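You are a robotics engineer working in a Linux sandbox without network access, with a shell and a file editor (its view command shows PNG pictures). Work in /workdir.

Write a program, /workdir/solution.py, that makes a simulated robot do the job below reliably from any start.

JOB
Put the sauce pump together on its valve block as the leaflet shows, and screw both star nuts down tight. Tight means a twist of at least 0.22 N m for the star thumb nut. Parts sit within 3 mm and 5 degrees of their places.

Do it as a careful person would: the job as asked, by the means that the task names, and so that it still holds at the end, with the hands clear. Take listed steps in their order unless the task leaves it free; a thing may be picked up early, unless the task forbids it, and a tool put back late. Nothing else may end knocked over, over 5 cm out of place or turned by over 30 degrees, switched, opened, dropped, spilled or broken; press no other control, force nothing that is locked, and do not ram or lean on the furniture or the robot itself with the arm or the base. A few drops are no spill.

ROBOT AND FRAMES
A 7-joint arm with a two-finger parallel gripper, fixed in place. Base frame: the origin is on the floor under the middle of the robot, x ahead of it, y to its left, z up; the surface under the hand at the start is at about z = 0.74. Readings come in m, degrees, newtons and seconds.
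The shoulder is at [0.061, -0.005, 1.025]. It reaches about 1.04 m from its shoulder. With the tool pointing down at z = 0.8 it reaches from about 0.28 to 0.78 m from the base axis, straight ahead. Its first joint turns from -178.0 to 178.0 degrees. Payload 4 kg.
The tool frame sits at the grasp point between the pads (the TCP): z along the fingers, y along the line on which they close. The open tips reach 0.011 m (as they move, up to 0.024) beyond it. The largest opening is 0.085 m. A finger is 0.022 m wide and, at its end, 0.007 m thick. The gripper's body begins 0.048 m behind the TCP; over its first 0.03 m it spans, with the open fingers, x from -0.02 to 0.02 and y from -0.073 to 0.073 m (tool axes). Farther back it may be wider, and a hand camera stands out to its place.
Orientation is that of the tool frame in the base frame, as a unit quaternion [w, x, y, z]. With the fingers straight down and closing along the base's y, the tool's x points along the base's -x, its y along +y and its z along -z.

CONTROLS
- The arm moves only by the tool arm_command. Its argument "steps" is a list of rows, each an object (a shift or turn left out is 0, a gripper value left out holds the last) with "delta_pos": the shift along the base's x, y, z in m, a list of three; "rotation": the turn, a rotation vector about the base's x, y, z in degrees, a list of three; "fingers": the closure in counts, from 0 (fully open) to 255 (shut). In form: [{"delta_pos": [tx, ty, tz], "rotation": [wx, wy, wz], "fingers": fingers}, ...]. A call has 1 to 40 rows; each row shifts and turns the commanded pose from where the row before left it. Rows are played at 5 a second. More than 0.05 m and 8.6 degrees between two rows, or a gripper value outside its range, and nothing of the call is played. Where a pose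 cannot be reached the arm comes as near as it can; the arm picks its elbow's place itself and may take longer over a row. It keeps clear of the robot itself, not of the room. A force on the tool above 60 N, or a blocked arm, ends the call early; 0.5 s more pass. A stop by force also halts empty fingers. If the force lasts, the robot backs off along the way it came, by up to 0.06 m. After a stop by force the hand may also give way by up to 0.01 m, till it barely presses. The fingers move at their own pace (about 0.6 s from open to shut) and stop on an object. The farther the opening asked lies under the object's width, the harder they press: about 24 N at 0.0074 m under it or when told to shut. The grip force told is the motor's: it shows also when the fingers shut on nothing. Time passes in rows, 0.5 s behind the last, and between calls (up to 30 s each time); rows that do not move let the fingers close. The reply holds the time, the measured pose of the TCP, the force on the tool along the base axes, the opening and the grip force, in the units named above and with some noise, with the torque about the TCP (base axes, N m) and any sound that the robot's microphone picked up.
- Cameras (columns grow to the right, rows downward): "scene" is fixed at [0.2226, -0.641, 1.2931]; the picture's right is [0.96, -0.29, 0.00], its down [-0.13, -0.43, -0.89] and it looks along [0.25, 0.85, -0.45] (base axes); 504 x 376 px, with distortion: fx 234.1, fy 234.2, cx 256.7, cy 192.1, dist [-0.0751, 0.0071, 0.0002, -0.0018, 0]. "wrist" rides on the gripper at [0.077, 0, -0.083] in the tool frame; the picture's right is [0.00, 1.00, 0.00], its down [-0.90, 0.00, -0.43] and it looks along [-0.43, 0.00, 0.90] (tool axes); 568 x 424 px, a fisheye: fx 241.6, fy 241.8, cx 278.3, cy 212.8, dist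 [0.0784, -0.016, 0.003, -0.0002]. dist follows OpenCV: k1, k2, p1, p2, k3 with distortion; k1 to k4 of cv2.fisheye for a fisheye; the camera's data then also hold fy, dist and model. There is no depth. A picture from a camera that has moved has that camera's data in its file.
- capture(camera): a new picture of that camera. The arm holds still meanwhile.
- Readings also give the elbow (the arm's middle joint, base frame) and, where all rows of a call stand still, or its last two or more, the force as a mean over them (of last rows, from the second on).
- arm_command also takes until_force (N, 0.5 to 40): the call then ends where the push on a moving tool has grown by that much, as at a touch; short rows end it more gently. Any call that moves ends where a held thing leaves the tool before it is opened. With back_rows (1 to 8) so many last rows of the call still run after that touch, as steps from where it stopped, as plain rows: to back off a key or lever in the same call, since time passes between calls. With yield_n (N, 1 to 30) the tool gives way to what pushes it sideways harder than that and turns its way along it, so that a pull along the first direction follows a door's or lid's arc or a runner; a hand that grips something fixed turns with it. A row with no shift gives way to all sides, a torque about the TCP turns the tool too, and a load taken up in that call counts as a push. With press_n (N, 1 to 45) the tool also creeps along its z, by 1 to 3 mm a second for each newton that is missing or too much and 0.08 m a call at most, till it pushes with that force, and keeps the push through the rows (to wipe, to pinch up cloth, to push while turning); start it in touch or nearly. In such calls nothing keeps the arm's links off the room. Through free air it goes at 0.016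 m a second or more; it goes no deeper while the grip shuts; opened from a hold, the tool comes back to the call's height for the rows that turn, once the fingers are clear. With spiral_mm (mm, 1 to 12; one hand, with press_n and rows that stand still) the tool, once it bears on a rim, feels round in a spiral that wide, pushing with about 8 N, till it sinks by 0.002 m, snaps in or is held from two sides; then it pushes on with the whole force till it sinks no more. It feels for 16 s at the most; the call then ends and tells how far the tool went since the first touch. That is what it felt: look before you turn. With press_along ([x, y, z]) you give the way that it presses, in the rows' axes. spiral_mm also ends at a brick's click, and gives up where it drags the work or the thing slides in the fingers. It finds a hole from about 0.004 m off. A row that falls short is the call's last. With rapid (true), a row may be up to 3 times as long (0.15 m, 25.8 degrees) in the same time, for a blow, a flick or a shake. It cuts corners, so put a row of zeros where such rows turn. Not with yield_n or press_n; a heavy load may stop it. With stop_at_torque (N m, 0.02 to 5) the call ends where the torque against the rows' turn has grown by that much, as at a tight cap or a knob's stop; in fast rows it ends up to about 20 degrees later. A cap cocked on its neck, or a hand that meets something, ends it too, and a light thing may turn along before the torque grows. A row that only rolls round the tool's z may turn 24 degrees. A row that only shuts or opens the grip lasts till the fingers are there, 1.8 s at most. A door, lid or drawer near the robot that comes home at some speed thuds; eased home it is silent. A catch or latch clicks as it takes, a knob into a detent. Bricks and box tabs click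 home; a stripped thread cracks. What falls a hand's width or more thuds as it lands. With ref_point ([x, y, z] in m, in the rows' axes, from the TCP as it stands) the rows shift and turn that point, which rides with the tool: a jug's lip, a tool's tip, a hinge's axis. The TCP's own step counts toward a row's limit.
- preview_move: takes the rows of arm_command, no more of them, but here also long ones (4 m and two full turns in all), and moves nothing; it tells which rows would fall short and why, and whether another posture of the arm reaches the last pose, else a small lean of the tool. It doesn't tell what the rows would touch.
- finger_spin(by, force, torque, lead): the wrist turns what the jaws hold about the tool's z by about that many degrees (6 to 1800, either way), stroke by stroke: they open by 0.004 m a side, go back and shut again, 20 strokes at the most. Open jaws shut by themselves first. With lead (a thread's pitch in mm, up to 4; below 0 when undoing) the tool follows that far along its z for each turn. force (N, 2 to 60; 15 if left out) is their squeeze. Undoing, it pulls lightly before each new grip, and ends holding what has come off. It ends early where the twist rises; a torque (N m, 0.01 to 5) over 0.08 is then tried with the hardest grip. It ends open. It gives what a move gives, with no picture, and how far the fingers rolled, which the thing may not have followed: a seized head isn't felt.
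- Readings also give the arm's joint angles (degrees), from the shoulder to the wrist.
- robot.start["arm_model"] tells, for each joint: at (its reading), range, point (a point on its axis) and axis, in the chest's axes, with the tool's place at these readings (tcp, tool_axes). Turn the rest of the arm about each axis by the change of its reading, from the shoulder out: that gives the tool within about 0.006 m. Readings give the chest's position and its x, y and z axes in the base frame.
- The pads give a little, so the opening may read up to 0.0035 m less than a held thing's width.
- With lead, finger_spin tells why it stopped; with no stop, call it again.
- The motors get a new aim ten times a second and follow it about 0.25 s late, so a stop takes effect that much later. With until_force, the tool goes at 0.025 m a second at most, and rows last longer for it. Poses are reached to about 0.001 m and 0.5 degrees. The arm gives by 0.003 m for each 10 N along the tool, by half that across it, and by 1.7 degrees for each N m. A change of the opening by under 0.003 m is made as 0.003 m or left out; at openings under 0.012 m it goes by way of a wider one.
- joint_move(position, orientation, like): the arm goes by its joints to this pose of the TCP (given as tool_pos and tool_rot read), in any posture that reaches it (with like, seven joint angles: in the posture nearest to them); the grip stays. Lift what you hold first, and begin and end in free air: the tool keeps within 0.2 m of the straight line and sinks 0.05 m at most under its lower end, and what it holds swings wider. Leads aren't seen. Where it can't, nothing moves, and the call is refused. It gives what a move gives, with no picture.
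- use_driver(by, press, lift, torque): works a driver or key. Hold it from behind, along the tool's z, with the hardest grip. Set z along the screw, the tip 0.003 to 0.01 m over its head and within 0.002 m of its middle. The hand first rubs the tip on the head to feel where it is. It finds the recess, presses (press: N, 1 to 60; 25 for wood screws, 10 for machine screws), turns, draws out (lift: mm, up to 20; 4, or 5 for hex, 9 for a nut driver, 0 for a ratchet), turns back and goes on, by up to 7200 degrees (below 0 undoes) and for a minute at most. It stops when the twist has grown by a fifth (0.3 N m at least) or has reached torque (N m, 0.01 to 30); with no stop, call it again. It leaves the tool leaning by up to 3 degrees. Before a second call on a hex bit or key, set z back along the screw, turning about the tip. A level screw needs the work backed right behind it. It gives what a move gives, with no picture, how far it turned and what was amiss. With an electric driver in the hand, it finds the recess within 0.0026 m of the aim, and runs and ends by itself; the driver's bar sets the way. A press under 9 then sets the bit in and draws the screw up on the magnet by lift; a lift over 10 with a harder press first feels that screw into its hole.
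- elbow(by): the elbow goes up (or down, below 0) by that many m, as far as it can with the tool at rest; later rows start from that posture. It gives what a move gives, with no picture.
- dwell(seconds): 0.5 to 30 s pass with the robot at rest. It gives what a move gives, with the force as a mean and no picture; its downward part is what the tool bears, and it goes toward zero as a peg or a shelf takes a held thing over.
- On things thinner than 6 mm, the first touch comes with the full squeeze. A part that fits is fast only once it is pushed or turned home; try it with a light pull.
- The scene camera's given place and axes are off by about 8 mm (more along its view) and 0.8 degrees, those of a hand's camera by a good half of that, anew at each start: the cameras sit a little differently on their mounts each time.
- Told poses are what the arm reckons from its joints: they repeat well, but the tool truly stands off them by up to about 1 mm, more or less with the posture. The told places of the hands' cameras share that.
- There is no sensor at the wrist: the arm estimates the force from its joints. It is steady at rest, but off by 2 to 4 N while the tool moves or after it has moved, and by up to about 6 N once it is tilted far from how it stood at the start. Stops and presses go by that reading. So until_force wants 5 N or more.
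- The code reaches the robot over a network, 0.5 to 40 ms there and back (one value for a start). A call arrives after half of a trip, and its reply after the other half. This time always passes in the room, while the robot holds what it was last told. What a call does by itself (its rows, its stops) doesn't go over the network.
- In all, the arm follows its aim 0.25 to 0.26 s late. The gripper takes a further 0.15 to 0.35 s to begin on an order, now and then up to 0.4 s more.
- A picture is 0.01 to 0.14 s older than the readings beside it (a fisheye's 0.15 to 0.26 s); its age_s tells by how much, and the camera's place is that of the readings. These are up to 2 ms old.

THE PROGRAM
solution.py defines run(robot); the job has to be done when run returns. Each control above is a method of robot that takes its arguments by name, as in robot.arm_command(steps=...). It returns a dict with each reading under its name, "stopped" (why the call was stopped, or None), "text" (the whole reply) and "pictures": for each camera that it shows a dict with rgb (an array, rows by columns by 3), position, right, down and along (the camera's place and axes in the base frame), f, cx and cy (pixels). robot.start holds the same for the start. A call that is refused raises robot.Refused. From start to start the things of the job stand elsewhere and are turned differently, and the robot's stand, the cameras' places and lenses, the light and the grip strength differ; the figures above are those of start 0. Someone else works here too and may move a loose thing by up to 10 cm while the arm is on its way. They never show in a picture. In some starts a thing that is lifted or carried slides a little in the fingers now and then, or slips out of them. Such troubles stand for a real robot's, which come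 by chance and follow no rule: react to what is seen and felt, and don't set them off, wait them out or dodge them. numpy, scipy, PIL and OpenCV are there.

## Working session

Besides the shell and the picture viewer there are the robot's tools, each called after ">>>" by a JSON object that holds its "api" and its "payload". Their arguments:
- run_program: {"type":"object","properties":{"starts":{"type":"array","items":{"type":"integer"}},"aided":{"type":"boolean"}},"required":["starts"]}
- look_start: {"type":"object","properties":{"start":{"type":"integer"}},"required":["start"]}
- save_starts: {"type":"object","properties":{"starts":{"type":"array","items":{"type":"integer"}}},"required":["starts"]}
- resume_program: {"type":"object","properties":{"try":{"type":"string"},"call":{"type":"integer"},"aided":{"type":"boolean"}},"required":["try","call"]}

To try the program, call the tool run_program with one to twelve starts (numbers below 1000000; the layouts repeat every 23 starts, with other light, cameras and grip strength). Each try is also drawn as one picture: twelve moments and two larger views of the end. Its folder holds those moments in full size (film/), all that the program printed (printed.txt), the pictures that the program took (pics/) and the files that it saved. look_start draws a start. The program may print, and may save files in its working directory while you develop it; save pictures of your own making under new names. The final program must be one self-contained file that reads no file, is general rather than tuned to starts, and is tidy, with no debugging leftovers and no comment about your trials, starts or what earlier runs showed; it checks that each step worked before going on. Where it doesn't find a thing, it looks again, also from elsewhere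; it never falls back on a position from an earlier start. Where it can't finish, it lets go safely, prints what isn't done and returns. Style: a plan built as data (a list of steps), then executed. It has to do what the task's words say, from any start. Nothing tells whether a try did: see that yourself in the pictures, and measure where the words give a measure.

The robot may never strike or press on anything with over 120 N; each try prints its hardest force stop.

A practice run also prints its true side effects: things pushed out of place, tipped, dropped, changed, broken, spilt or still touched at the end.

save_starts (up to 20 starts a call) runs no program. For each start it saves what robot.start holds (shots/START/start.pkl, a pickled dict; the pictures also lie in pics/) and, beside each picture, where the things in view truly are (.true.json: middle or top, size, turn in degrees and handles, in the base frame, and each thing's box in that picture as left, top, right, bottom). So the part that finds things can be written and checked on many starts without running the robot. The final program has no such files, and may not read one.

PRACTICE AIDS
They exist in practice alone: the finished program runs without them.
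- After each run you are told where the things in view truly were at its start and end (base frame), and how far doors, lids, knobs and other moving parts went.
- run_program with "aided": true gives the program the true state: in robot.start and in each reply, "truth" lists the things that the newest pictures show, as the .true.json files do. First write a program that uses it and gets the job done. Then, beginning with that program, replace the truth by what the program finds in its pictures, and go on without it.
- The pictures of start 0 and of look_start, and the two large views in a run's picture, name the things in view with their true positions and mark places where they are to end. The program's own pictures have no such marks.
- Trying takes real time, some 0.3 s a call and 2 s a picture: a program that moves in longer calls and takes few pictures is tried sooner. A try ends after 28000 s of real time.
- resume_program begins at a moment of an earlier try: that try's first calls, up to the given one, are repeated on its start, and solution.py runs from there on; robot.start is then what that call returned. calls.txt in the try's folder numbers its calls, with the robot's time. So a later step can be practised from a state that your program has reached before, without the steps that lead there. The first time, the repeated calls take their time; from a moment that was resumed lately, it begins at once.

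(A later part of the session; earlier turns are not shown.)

View /workdir/view/a.png

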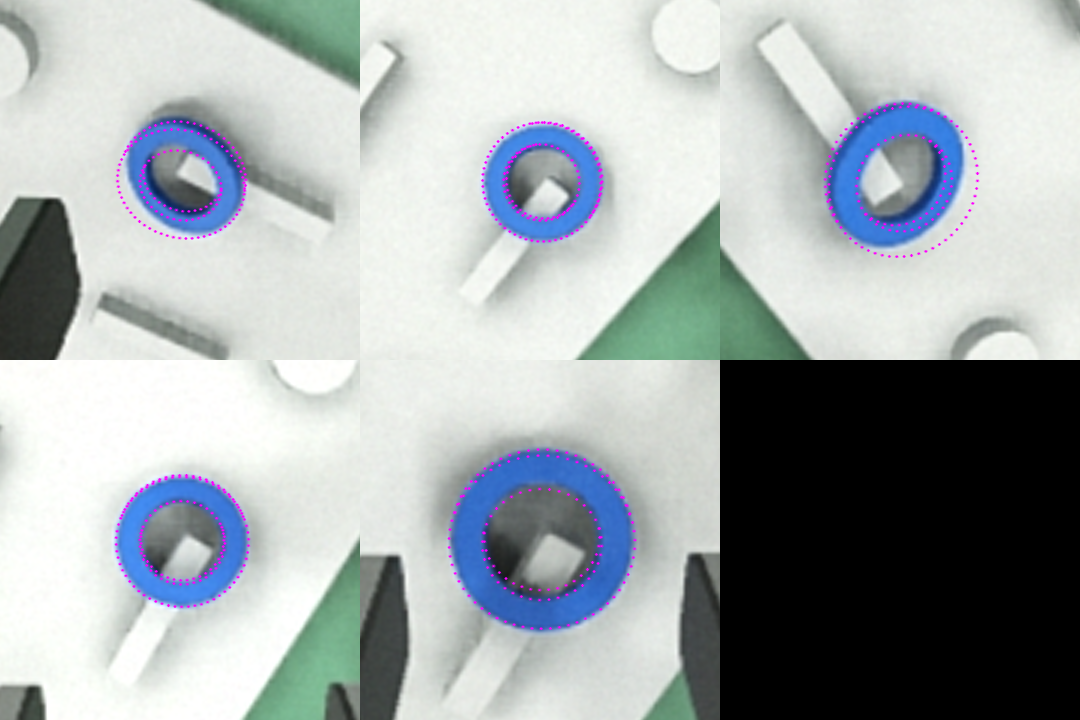

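```bash
cd /workdir && ls && wc -l src/* && cat src/f_scene.py
```

```text
dev
pics
runs
shots
solution.py
src
start0
view
    87 src/a_head.py
   205 src/b_solids.py
   175 src/c_shapes.py
   153 src/d_view.py
   204 src/e_fit.py
   258 src/f_scene.py
   172 src/g_arm.py
   274 src/h_grasp.py
   557 src/i_job.py
  2085 total
# ---------------------------------------------------------------- what stands on the table

class Relief:
    """A map of how high the given things reach over the table."""

    def __init__(self, grid, things, base=None):
        self.grid, self.wide = grid, {}
        heights = np.full(grid.shape, TABLE, np.float32) if base is None else base.heights.copy()
        for skin in (thing.skin for thing in things):
            np.maximum.at(heights, grid.cells(skin), skin[:, 2])
        self.heights = cv2.morphologyEx(heights, cv2.MORPH_CLOSE, np.ones((3, 3)))

    def gap(self, points, margin=0.0):
        """How far the points are above everything within the margin round them."""
        if margin not in self.wide:
            size = 2 * round(abs(margin) / self.grid.cell) + 1
            spread_by = cv2.dilate if margin > 0 else cv2.erode
            form = cv2.MORPH_ELLIPSE if size < 20 else cv2.MORPH_RECT
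            self.wide[margin] = spread_by(self.heights, cv2.getStructuringElement(form, (size, size)))
        return points[..., 2] - self.wide[margin][self.grid.cells(points)]

    def lowered(self, places, points):
        """The places, at the heights where points that ride with them come to rest."""
        return places - Z * self.gap(places[:, None] + points, -2 * MM).min(1)[:, None]


class Scene:
    """The table, its fixtures and the parts, as last seen."""

    def __init__(self, views, mount):
        self.mount, self.block, self.parts = mount, None, []
        coarse = Grid((-1.2, -1.2), (1.3, 1.3), 0.01)
        green = cv2.morphologyEx(np.uint8(tinted(views, 'green', coarse.points(0)) > 0.5), cv2.MORPH_OPEN, None)
        if green.sum() < 1500:
            raise Trouble('the table was not found')
        self.outline = cv2.boxPoints(cv2.minAreaRect(np.float32(coarse.points(0)[green > 0, :2])))
        low, high = self.outline.min(0), self.outline.max(0)
        self.plan, self.fine = Grid(low - 0.03, high + 0.03, 4 * MM), Grid(low - 0.3, high + 0.3, 2 * MM)
        self.find_fixtures(views)

    def on_table(self, points, margin=0.0):
        corners = self.outline - self.outline.mean(0)
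        sides = (corners + np.roll(corners, 1, 0)) / 2
        beyond = (points[..., :2] - self.outline.mean(0)) @ unit(sides).T - np.linalg.norm(sides, axis=1)
        return beyond.max(-1) < -margin

    def over_block(self, points):
        return np.all(np.abs(self.block.pose.into(points)[..., :2]) < BLOCK.shape.solids[0].high[:2], -1)

    def find_fixtures(self, views):
        """Finds the boards, the block and the leaflet, and from them how the camera sits."""
        places, mount = self.plan.points(0), None if self.block else self.mount
        inner = self.on_table(places, 0.06)
        boards = match_apart((SEAL_BOARD, PISTON_BOARD), views, self.plan, inner)
        fit(boards, [FLAT] * 2, views, (16, 16, 12, 9, 6, 4), mount=mount)
        found = match_apart((BLOCK, SEAL_BOARD, PISTON_BOARD), views, self.plan, inner)
        fit(found, [FLAT] * 3, views, (6, 4, 3, 2, 2), found, mount)
        covered = cv2.erode(np.uint8(tinted(views, 'green', places) < 0.3), np.ones((19, 19))) > 0
        unexplained = covered & (Relief(self.fine, found).gap(places + MM * Z, 0.02) > 0)
        leaflet = match_from_above(LEAFLET, views, self.plan, unexplained & self.on_table(places, 0.03))
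        fit([leaflet], [FLAT], views, (8, 5, 3), found)
        slide(leaflet, views, found, 30)
        if agreement(found[0], views, self.parts)[0][0] < 0.5 and not self.block:
            raise Trouble('the valve block was not found')
        self.block = self.block or found[0]
        self.fixtures = [self.block, *found[1:], leaflet]
        self.map_ground()

    def calibrate(self, views):
        """Settles the camera's mount and the block's place, given close views of the block as well."""
        fit(self.fixtures[:3], [FLAT] * 3, views, (2, 1.5, 1, 1), self.things, self.mount)
        self.map_ground()

    def map_ground(self):
        self.ground = Relief(self.fine, self.fixtures + self.built)

    @property
    def built(self):
        return [part for part in self.parts if part.seat is not None]

    @property
    def things(self):
        return self.fixtures + [part for part in self.parts if not part.in_hand]

    def loose(self, kinds=PARTS, near=None, within=0.16):
        return [part for part in self.parts if part.kind in kinds and part.seat is None and not part.in_hand
                and (near is None or np.linalg.norm((part.pose.p - near)[:2]) < within + part.shape.reach)]

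    def lacking(self, kinds=PARTS):
        return sum(len(kind.places) for kind in kinds) - sum(part.kind in kinds for part in self.parts)

    def seat(self, kind, x):
        return self.block.pose @ Pose(np.array([x, 0, kind.seat]) * MM)

    def seated(self, kind, x):
        return next((part for part in self.parts if part.kind is kind and part.seat == x), None)

    def forget(self, part):
        self.parts.remove(part)
        self.map_ground()

    def relief(self, without=None):
        return Relief(self.fine, [part for part in self.loose() if part is not without], self.ground)

    def judge(self, part, views, others, lenience=0.0):
        """Scores the part by its outline and its colour; with the wrong colour it keeps the share `lenience`."""
        edges = agreement(part, views, others)[0]
        body = part.pose.out(part.shape.core)
        views = nearest_views(views, body.mean(0), 9, self.fixtures) or views
        in_sight = average(views, [view.clear for view in views], body).sum()
        colour = ramp(tinted(views, part.kind.tint, body).sum() / (in_sight + 0.1), 0.1, 0.5)
        part.score = edges[0] * max(colour, lenience)

    def refine(self, part, views, others, reaches=(4, 3, 2, 1.5)):
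        """Fits the part's pose, and lays it flat on what is under it if the pictures allow that."""
        fit([part], [LOOSE], views, reaches, others)
        self.judge(part, views, others)
        if part.kind is YOKE and 0.25 < part.score < 0.8:
            slide(part, views, others, 60)
            fit([part], [LOOSE], views, reaches, others)
            self.judge(part, views, others)
        upright = Z * np.sign(part.pose.axis[2] + 0.1) if part.kind is not BALL else part.pose.axis
        level = swing(part.pose.axis, upright) @ part.pose.R
        sink, sink_tilted = (self.ground.lowered(part.pose.p[None], part.shape.skin @ R.T)[0, 2] - part.pose.p[2]
                             for R in (level, part.pose.R))
        would_drop_flat = part.kind is NUT and sink < sink_tilted and angle(part.pose.axis, upright) < 35
        nearly_flat = part.shape.reach * np.linalg.norm(part.pose.axis - upright) < 4.5 * MM
        if (would_drop_flat or nearly_flat) and abs(sink) < 7 * MM:
            sight = unit(sum(unit(part.pose.p - view.pose.p) * view.scale(part.pose.p)**2 for view in views))
            flat = Thing(part.kind, Pose(part.pose.p + sight * sink / sight[2], level))
            fit([flat], [FLAT], views, (2.5, 2, 1.5), others)
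            self.judge(flat, views, others)
            if flat.score > part.score - (0.35 if would_drop_flat else 0.15 if abs(sink) < 3 * MM else 0.04):
                part.pose, part.score = flat.pose, flat.score

    def shows(self, part, views, lenience=0.0):
        """The part where the views show it within a few mm of its last place, or None if they show too little."""
        shifts = Grid((-5 * MM, -5 * MM), (5 * MM, 5 * MM), MM).points(-TABLE).reshape(-1, 3)
        others = [thing for thing in self.things if thing is not part]
        scores, seen = agreement(part, views, others, shifts)
        if seen < 40 or not nearest_views(views, part.pose.p, 1):
            return None
        found = Thing(part.kind, part.pose.shifted(shifts[scores.argmax()]))
        found.views = nearest_views([*part.views, *views], found.pose.p + 5 * MM * Z, 4, [self.block]) or views
        self.refine(found, found.views, others, (3, 2, 1.5))
        self.judge(found, views, others, lenience)
        return found

    def sighting(self, part, views):
        """The part as the views show it in or next to its seat."""
        others = [thing for thing in self.things if thing is not part]
        seen = Thing(part.kind, part.pose)
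        if part.kind is NUT:
            tries = [Thing(NUT, part.pose @ Pose(lift * MM * Z, turn(Z, spin)))
                     for spin in range(0, 60, 6) for lift in (0, 3, 6)]
            seen = max(tries, key=lambda nut: agreement(nut, views, others)[0][0])
        leeway = ((0.2, 0.2, 3), (0.2, 0.2, 5)) if part.kind is NUT else ((1.5, 1.5, 0.3), (0.3, 0.3, 0.5))
        fit([seen], [latitude(*leeway)], views, (2.5, 2, 1.5, 1), others)
        self.judge(seen, views, others, part.kind.lenience)
        note('   sighting %.2f %.0f' % (seen.score, agreement(seen, views, others)[1]), tw(seen.pose.twist_from(part.pose)), true(part.kind, part.pose))  # DEV
        return seen

    def caught(self, kind, seat, views):
        """The loose part that best explains the views if it has fallen onto that seat and stuck askew or too high."""
        foot, tries = Pose(kind.shape.skin[:, 2].min() * Z), []
        shifts = np.array(list(itertools.product((-4, -2, 0, 2, 4), (-4, -2, 0, 2, 4), range(0, kind.lead_in + 7, 3))))
        for tilt, yaw in [(0, 0), *itertools.product((6, 12, 18), range(0, 360, 30))]:
            pose = seat @ foot @ Pose(R=turn(turn(Z, yaw) @ X, tilt)) @ foot.inverse()
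            scores = agreement(Thing(kind, pose), views, self.things, shifts * MM)[0]
            tries.append(Thing(kind, pose.shifted(shifts[scores.argmax()] * MM), scores.max(), views))
        part = max(tries, key=lambda part: part.score)
        fit([part], [LOOSE], views, (3, 2, 1.5), self.things)
        self.judge(part, views, self.things, kind.lenience)
        return part

    def fallen_in(self, kind, x, views):
        """The part that the views show in that seat or caught on it, if they show one."""
        part = Thing(kind, self.seat(kind, x), seat=x)
        part.score = self.sighting(part, views).score
        if kind in (CYLINDER, PISTON, YOKE):
            caught = self.caught(kind, part.pose, views)
            note('   caught %.2f' % caught.score, tw(caught.pose.twist_from(part.pose)), true(kind, caught.pose))  # DEV
            astray = angle(caught.pose.axis, Z) > 5 or caught.pose.p[2] - part.pose.p[2] > 5 * MM
            part = caught if astray and caught.score > part.score else part
        return part if part.score > max(kind.sure, 0.5) else None

    def search(self, kind, cue, seed, views):
        """The part of this kind that best explains the pictures round the seed."""
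        shape = kind.shape
        shifts = Grid((-1, -1), (1, 1), 0.25).points(-TABLE).reshape(-1, 3) * (0.008 + shape.reach / 10)
        nearby = [thing for thing in self.things
                  if np.linalg.norm(thing.pose.p - seed) < 0.1 + shape.reach + thing.shape.reach]
        found = []
        for tilt in cue.tilts:
            tries = []
            for yaw in np.arange(0, 360 if tilt % 180 else kind.repeat or 1, math.degrees(6 * MM / shape.reach)):
                R = turn(Z, yaw) @ turn(Y, tilt) @ turn(X, cue.roll)
                places = self.ground.lowered(seed + shifts - R[:, 2] * cue.along * MM, shape.specks @ R.T)
                tries.append((R, places, tinted(views, kind.tint, places[:, None] + shape.core @ R.T).mean(1)))
            least = max(colour.max() for _, _, colour in tries) - 0.12
            best = []
            for R, places, colour in tries:
                if colour.max() >= least:
                    middle = np.median(places, 0)
                    score = colour + agreement(Thing(kind, Pose(middle, R)), views, (), places - middle)[0]
                    best.append(Thing(kind, Pose(places[score.argmax()], R), score.max()))
            found.append(max(best, key=lambda part: part.score))
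            found[-1].views = views
            self.refine(found[-1], views, nearby)
        return max(found, key=lambda part: part.score + (0.1 if kind is NUT and part.standing else 0))

    def find(self, kind, views, count, near=None):
        """Up to count parts of the kind that aren't on the list yet, anywhere or near a place."""
        places, relief = self.plan.points(0), self.relief()
        allowed = self.on_table(places) & (np.linalg.norm(places[..., :2], axis=2) < 1.05)
        if near is not None:
            allowed &= np.linalg.norm((places - near)[..., :2], axis=2) < 0.17
            on_block = self.over_block(places)
            places[on_block, 2] -= self.ground.gap(places[on_block], 8 * MM) + 4 * MM
        seeds = []
        for cue in kind.cues:
            shown = np.float32(allowed & (relief.gap(places + 0.022 * Z, 4 * MM) > 0))
            for tint, heights in cue.tints.items():
                shown[allowed] *= np.mean([tinted(views, tint, places[allowed] + h * MM * Z) for h in heights], 0)
            shown = blur(shown, (3 * MM if kind is PISTON else 0.6 * kind.shape.reach) / self.plan.cell)
            peaks = places[self.plan.cells(self.plan.peaks(shown, 0.015, 0.05)[:cue.tries])]
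            seeds += [(rank, cue, seed) for rank, seed in enumerate(peaks)]
        found, least = [], 0.3 if near is None else 0.45
        for _, cue, seed in sorted(seeds, key=lambda entry: entry[0] / entry[1].tries):
            if sum(part.score > 0.6 for part in found) >= count:
                break
            showing = nearest_views(views, seed + 0.025 * Z, 5, self.fixtures)
            if len(showing) < min(2, len(views)):
                continue
            part = self.search(kind, cue, seed, showing)
            if near is not None and cue.props and 0.15 < part.score < 0.6:
                propped = replace(cue, tilts=range(20, 90 if kind.reversible else 180, 20))
                leaning = self.search(kind, propped, seed, showing)
                part = leaning if leaning.score > 0.6 else part
            if part.score > least and (relief.gap(part.pose.out(part.shape.core)) < -MM).mean() < 0.4:
                twins = [other for other in found if np.linalg.norm(other.pose.p - part.pose.p) < 0.02]
                found = [other for other in found if other not in twins]
                found.append(max(twins + [part], key=lambda part: part.score))
        return sorted(found, key=lambda part: -part.score)[:count]

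    def complete(self, views, near=None):
        """Adds to the list what the views show of the parts that it lacks, be they loose or fallen into a seat."""
        empty = [(kind, x) for kind in LEAFLET_ORDER for x in kind.places if not self.seated(kind, x)]
        for kind, x in empty if near is not None else ():
            close = np.linalg.norm((self.seat(kind, x).p - near)[:2]) < 0.13
            if close and kind is empty[0][0] and self.lacking([kind]) and (part := self.fallen_in(kind, x, views)):
                self.parts.append(part)
                self.map_ground()
        for kind in PARTS:
            while self.lacking([kind]) and (found := self.find(kind, views, self.lacking([kind]), near)):
                self.parts += [part for part in found if part.score > 0.45] or found[:1]
```

```bash
cd /workdir && cat src/c_shapes.py && cat /tmp/t.py
```

```text
# ---------------------------------------------------------------- the hand and the parts (mm)

def tip_depth(opening):
    """How far the fingertips reach beyond the TCP; they swing outward on parallel links."""
    return math.sqrt(0.0575**2 - (opening / 2 - 0.0057)**2) - 0.033


def link(a, b, width, thickness):
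    a, b = np.array([0, *a]), np.array([0, *b])
    return Box((-width / 2, width / 2), (-thickness / 2, thickness / 2), (0, np.linalg.norm(b - a)), '',
               Pose(a * MM, swing(Z, b - a)))


def finger_solids(opening):
    half, tip = opening / 2 / MM, tip_depth(opening) / MM
    knuckle = (62 - 7 * (1 - half / 42.5)**2, tip - 100 + 7 * (1 - half / 42.5))
    solids = [Box((-x, x), (s * (half + inner), s * (half + outer)), (tip - back, tip - front), '')
              for s in (1, -1) for x, inner, outer, back, front in ((11, 0, 7, 37.5, 0), (8, 7, 13, 42, 6))]
    for s in (1, -1):
        solids += [Box((-14, 14), (s * (half + 1), s * (half + 18)), (tip - 52, tip - 39), ''),
                   Box((-14, 14), (s * (half + 18), s * (half + 31)), (tip - 57, tip - 44), ''),
                   link((s * (half + 25), tip - 51), (s * knuckle[0], knuckle[1]), 28, 13),
                   link((s * 13, -78), (s * (half + 7.5), tip - 45), 39, 12),
                   link((s * 31, -84), (s * (knuckle[0] + 5), knuckle[1]), 28, 14)]
    return solids


PALM = [Box((-15, 15), (-21, 21), (-70, -49), ''), Box((-17, 17), (-36, 36), (-80, -62), ''),
        Box((-17, 17), (-43, 43), (-104, -72), '')]
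WRIST = [Rod(78, -180, -102, shows=''), Rod(84, -350, -180, shows=''),
         Box((-57, -28), (-18, 18), (-121, -81), ''),
         Box((62, 100), (-15, 15), (-118, -78), ''), Box((35, 65), (-8, 8), (-130, -102), ''),
         Box((30, 84), (-47, 47), (-172, -138), '')]
WRIST_SKIN = np.vstack([solid.skin(16 * MM) for solid in WRIST])


@lru_cache(64)
def gripper(opening):
    return Shape(finger_solids(opening) + PALM, step=40 * MM)


@lru_cache(64)
def hand_points(opening):
    """Points on the fingertips, and points on the rest of the hand."""
    solids = finger_solids(opening)
    tips = np.vstack([solid.skin(6 * MM) for solid in solids[:4]])
    return tips, np.vstack([solid.skin(14 * MM) for solid in solids[4:] + PALM] + [WRIST_SKIN])


@dataclass
class Cue:
    """Tints that give a part away (with their heights), the tilts it may then have, and where on its axis."""
    tints: dict
    tilts: tuple
    along: float = 0
    tries: int = 8
    roll: float = 0          # degrees about its own x, for a bar that stands on its edge
    props: bool = True       # whether it may also have come to lean on something


@dataclass
class Grip:
    """A way to take a part, in mm and in the part's axes."""
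    width: float
    point: tuple             # where the pads meet it
    depth: float             # how far the fingertips pass that point
    cost: float = 0
    aside: float = 0         # how far the point lies off the middle of the pads, either way
    spins: range = range(0, 360, 15)
    rolls: tuple = (0,)
    sink: float = 0          # how much lower the hand is sent, so that the fingertips slide on the table
    lays: bool = True        # whether the part can be laid on its side from this grip
    endwise: bool = False    # whether the pads close along the part's axis


@dataclass(eq=False)
class Kind:
    """A sort of thing. Parts have their origin in the middle, and z up as they are built in."""
    name: str
    shape: Shape
    repeat: float = 0        # degrees about z after which it looks the same; 0 for round things
    places: tuple = ()       # mm along the block of its seats
    tint: str = None
    cues: tuple = ()
    grips: tuple = ()
    seat: float = 0          # mm over the table of its middle, when it is in place
    drop: float = 0          # mm above its place from which it may be let go
    lead_in: float = 0       # mm above that at which it first meets its mates
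    press: float = 2.5       # mm past that height to which the hand is sent
    lean: float = 0          # degrees by which the tool may lean while it is put in
    squeeze: float = 8       # mm under its width to which the fingers are sent; 0 for a soft part
    roll: float = 0.3        # degrees by which it may stay askew between the pads
    sure: float = 0.3        # the score at which a picture shows it in its seat
    lenience: float = 0      # the share of that score that counts even if its colour does not show there
    reversible: bool = False
    flat: bool = False       # whether fingertips on its top can draw it along


CENTRES, STUDS, ROW = (-58, 0, 58), (-108, 108), (-75, 0, 75)
BLOCK = Kind('valve block', Shape(
    [Box((-124, 124), (-31, 31), (25, 64), 't')]
    + [Box((s * 93, s * 123), (-31, 31), (0, 25), '') for s in (1, -1)]
    + [Box((s * 93, s * 123), (-51.5, 51.5), (0, 4), 't') for s in (1, -1)]
    + [Rod(8, 64, 153, x, shows='s') for x in STUDS],
    [Rod(43.4, 53, 64, x, shows='t') for x in CENTRES] + [Rod(25, 30, 53, x, shows='t') for x in CENTRES],
    step=3 * MM), 180)
SEAL_BOARD = Kind('seal drain board', Shape(
    [Box((-119.7, 119.7), (-129.7, 129.7), (0, 8), 'tb')]
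    + [Rod(25, 8, 12, x, -90, '') for x in ROW] + [Rod(25, 8, 18, x, 80, 't') for x in ROW]
    + [Box((x - 5, x + 5), (-38, 14), (8, 18), 't') for x in ROW],
    [Rod(21, 8, 12, x, -90, 't') for x in ROW], step=4 * MM), 360)
PISTON_BOARD = Kind('piston drain board', Shape(
    [Box((-129.7, 129.7), (-129.7, 129.7), (0, 8), 'tb')]
    + [Rod(5, 8, 12, x, -90, 't') for x in (-45, 45)] + [Rod(40, 8, 19, x, 80, '') for x in ROW]
    + [Box((x - 5, x + 5), (-45, 15), (8, 18), 't') for x in (-83, 83)],
    [Rod(34.5, 8, 19, x, 80, 't') for x in ROW], step=4 * MM), 360)
LEAFLET = Kind('leaflet', Shape(
    [Box((-210, 210), (0, 301), (-3, 0), 't', Pose([0, -0.097, 0.005], turn(X, 60)))], step=5 * MM), 360)

ORIGIN = (0, 0, 0)
BALL = Kind(
    'valve ball', Shape([Sphere(22)]), places=CENTRES, tint='red', cues=[Cue({'red': (15,)}, (0,), props=False)],
    grips=[Grip(22, ORIGIN, 8), Grip(22, ORIGIN, 5.5, 1.5), Grip(22, ORIGIN, 7, 1, 5), Grip(22, ORIGIN, 4.5, 3, 6)],
    seat=41, drop=36, press=-1.5, lean=5, sure=0.4)
RING = Kind(
    'seal ring', Shape([Rod(39, -2.5, 2.5, shows='tb')], [Rod(25, -2.5, 2.5, shows='tb')]),
    places=CENTRES, tint='blue', cues=[Cue({'blue': (4, 20)}, (0,))],
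    grips=[Grip(28, ORIGIN, 5), Grip(28, ORIGIN, 4, 2, 4), Grip(28, ORIGIN, 1.5, 6, sink=2.2),
           Grip(28, ORIGIN, 0.5, 10, 7, sink=2.2)],
    seat=55.5, drop=22, lean=18, squeeze=0, sure=0.45, reversible=True, flat=True)
CYLINDER = Kind(
    'pump cylinder', Shape([Rod(40, -35, 35)], [Rod(31, -35, 35, shows='t')], step=3 * MM),
    places=CENTRES, tint='amber', cues=[Cue({'amber': (25,)}, (0, 13, 90))],
    grips=[Grip(40, (0, 0, 18), 12), Grip(40, ORIGIN, 12, 1), Grip(40, (0, 0, 26), 8, 1.5),
           Grip(40, (0, 0, -18), 12, 2), Grip(70, ORIGIN, 6, 8, spins=range(0, 360, 180), endwise=True)],
    seat=93, lead_in=6, lean=33, lenience=0.6, reversible=True)
PISTON = Kind(
    'piston', Shape([Rod(30.5, -44.5, -24.5), Rod(30.6, -35.5, -33, shows='tb'),
                     Rod(10, -24.5, 42.5, shows='s'), Rod(8, 42.5, 44.5, shows='t')]),
    places=CENTRES, tint='grey',
    cues=[Cue({'upright': (45, 60, 75), 'pale': (18,)}, (0,), tries=40, props=False),
          Cue({'bluish': (25,), 'pale': (18,)}, (99, 92, 85), -34)],
    grips=[Grip(10, (0, 0, 36), 8), Grip(10, (0, 0, 39), 8, 0.5), Grip(10, (0, 0, 41), 8, 1),
           Grip(30.5, (0, 0, -28), 7, 1), Grip(30.5, (0, 0, -35), 8, 1), Grip(30.5, (0, 0, -40), 6, 3),
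           Grip(10, (0, 0, -5), 6, 1.5, 4), Grip(10, (0, 0, 10), 4, 4, 5)],
    seat=102.5, lead_in=70, lean=26, lenience=1)
YOKE = Kind(
    'yoke bar', Shape([Box((-124, 124), (-23, 23), (-7, 7))], [Rod(12, -7, 7, x, shows='t') for x in CENTRES]
                      + [Rod(9, -7, 7, x, shows='t') for x in STUDS], step=3 * MM),
    repeat=180, places=(0,), tint='blue',
    cues=[Cue({'blue': (20,)}, (0, 5, 11)), Cue({'blue': (40,)}, (0, 10), tries=3, roll=90)],
    grips=[Grip(46, (x, 0, 0), depth, abs(x) / 8 + (9 - depth) / 3, 0, range(0, 360, 180), (0, -4, 4, -8, 8))
           for x in (0, -15, 15, -30, 30) for depth in (9, 5.5, 2.5)]
    + [Grip(14, (x, 0, 0), -3, abs(x) / 8, spins=range(0, 360, 180), endwise=True) for x in (0, -25, 25)],
    seat=135, lead_in=25, lean=18, roll=3, sure=0.5, reversible=True, flat=True)
NUT = Kind(
    'star thumb nut', Shape([Star(34, 27.7, -1.5, 10), Rod(19, -10, -1.5, shows='bs')]),
    repeat=60, places=STUDS, tint='dark', cues=[Cue({'dark': (14,)}, (0, 55, 90, 180))],
    grips=[Grip(width, (0, 0, 4), depth, cost + (8 - depth) / 2, 0, range(first, 360, 60), lays=not first)
           for width, first, cost in ((29.4, 30, 0), (33.5, 0, 1)) for depth in (8, 5)]
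    + [Grip(33.5, (0, 0, 2), 4.5, 6, 6.5, range(0, 360, 60)), Grip(29.4, (0, 0, 2), 4.5, 7, 6.5, range(30, 360, 60)),
       Grip(20, ORIGIN, 5, 8, spins=range(0, 360, 180), endwise=True)],
    seat=159, lead_in=4, lean=4, squeeze=13, sure=0.4, lenience=0.6, flat=True)
PARTS = (YOKE, BALL, RING, CYLINDER, NUT, PISTON)            # the easiest to find first
LEAFLET_ORDER = (BALL, RING, CYLINDER, PISTON, YOKE, NUT)
ROUND_STUDS = Shape([Rod(18, 64, 158, x) for x in STUDS], step=20 * MM)
ROUND_BLOCK = Shape([Box((-124, 124), (-33, 33), (0, 66)), Box((-80, 80), (-21, 21), (66, 130))], step=20 * MM)

BLOCK_TOP = 64       # mm over the table
RING_FLAT = 0.75     # the score below which a ring may be lying askew in its bore
PITCH = 1.25         # mm, of the studs' thread
NUT_DOWN = 152       # mm over the table of the middle of a nut that bears on the yoke
TIGHT = 0.32         # N m, with a margin over the 0.22 that the job asks for


exec(open('/workdir/dev/lib.py').read())
sc,arm,T,get=final_scene('runs/051_start137',137,9)
sc.parts=[p for p in sc.parts if p.kind not in (BALL,RING)]+[Thing(BALL,sc.seat(BALL,x),.7,seat=x) for x in CENTRES]+[Thing(RING,sc.seat(RING,x),.7,seat=x) for x in CENTRES[:2]]; sc.map_ground()
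W=[get(t) for t in (208.1,212.3,216.5)]
old=Scene.search
def s2(self,kind,cue,seed,views):
    r=old(self,kind,cue,seed,views); print('  search',list(cue.tilts),seed,'->',dd(r)); return r
Scene.search=s2
sc.complete(W,W[1].tool.p); r=sc.loose([RING])[0]; print(dd(r)); ims=[draw(v,[r],3,(r.pose.p,(60,60))) for v in W]
for t in (221.4,223.4):
    g=Planner(arm,sc,r).grasp(sc.seat(RING,58)); print('   grasp',RING.grips.index(g.grip),round(g.cost,1),mm(g.tool.p),g.tool.R[:,1].round(2),round(angle(g.tool.axis,-Z)))
    v=get(t,0.057); f=sc.shows(r,[v],0.6); print(t,dd(f)); r.pose,r.views=f.pose,f.views; ims.append(draw(v,[r],3,(r.pose.p,(60,60))))
g=Planner(arm,sc,r).grasp(sc.seat(RING,58)); print('   grasp',RING.grips.index(g.grip),round(g.cost,1),mm(g.tool.p),g.tool.R[:,1].round(2),round(angle(g.tool.axis,-Z)))
montage(ims,'view/a.png',3,1)
```

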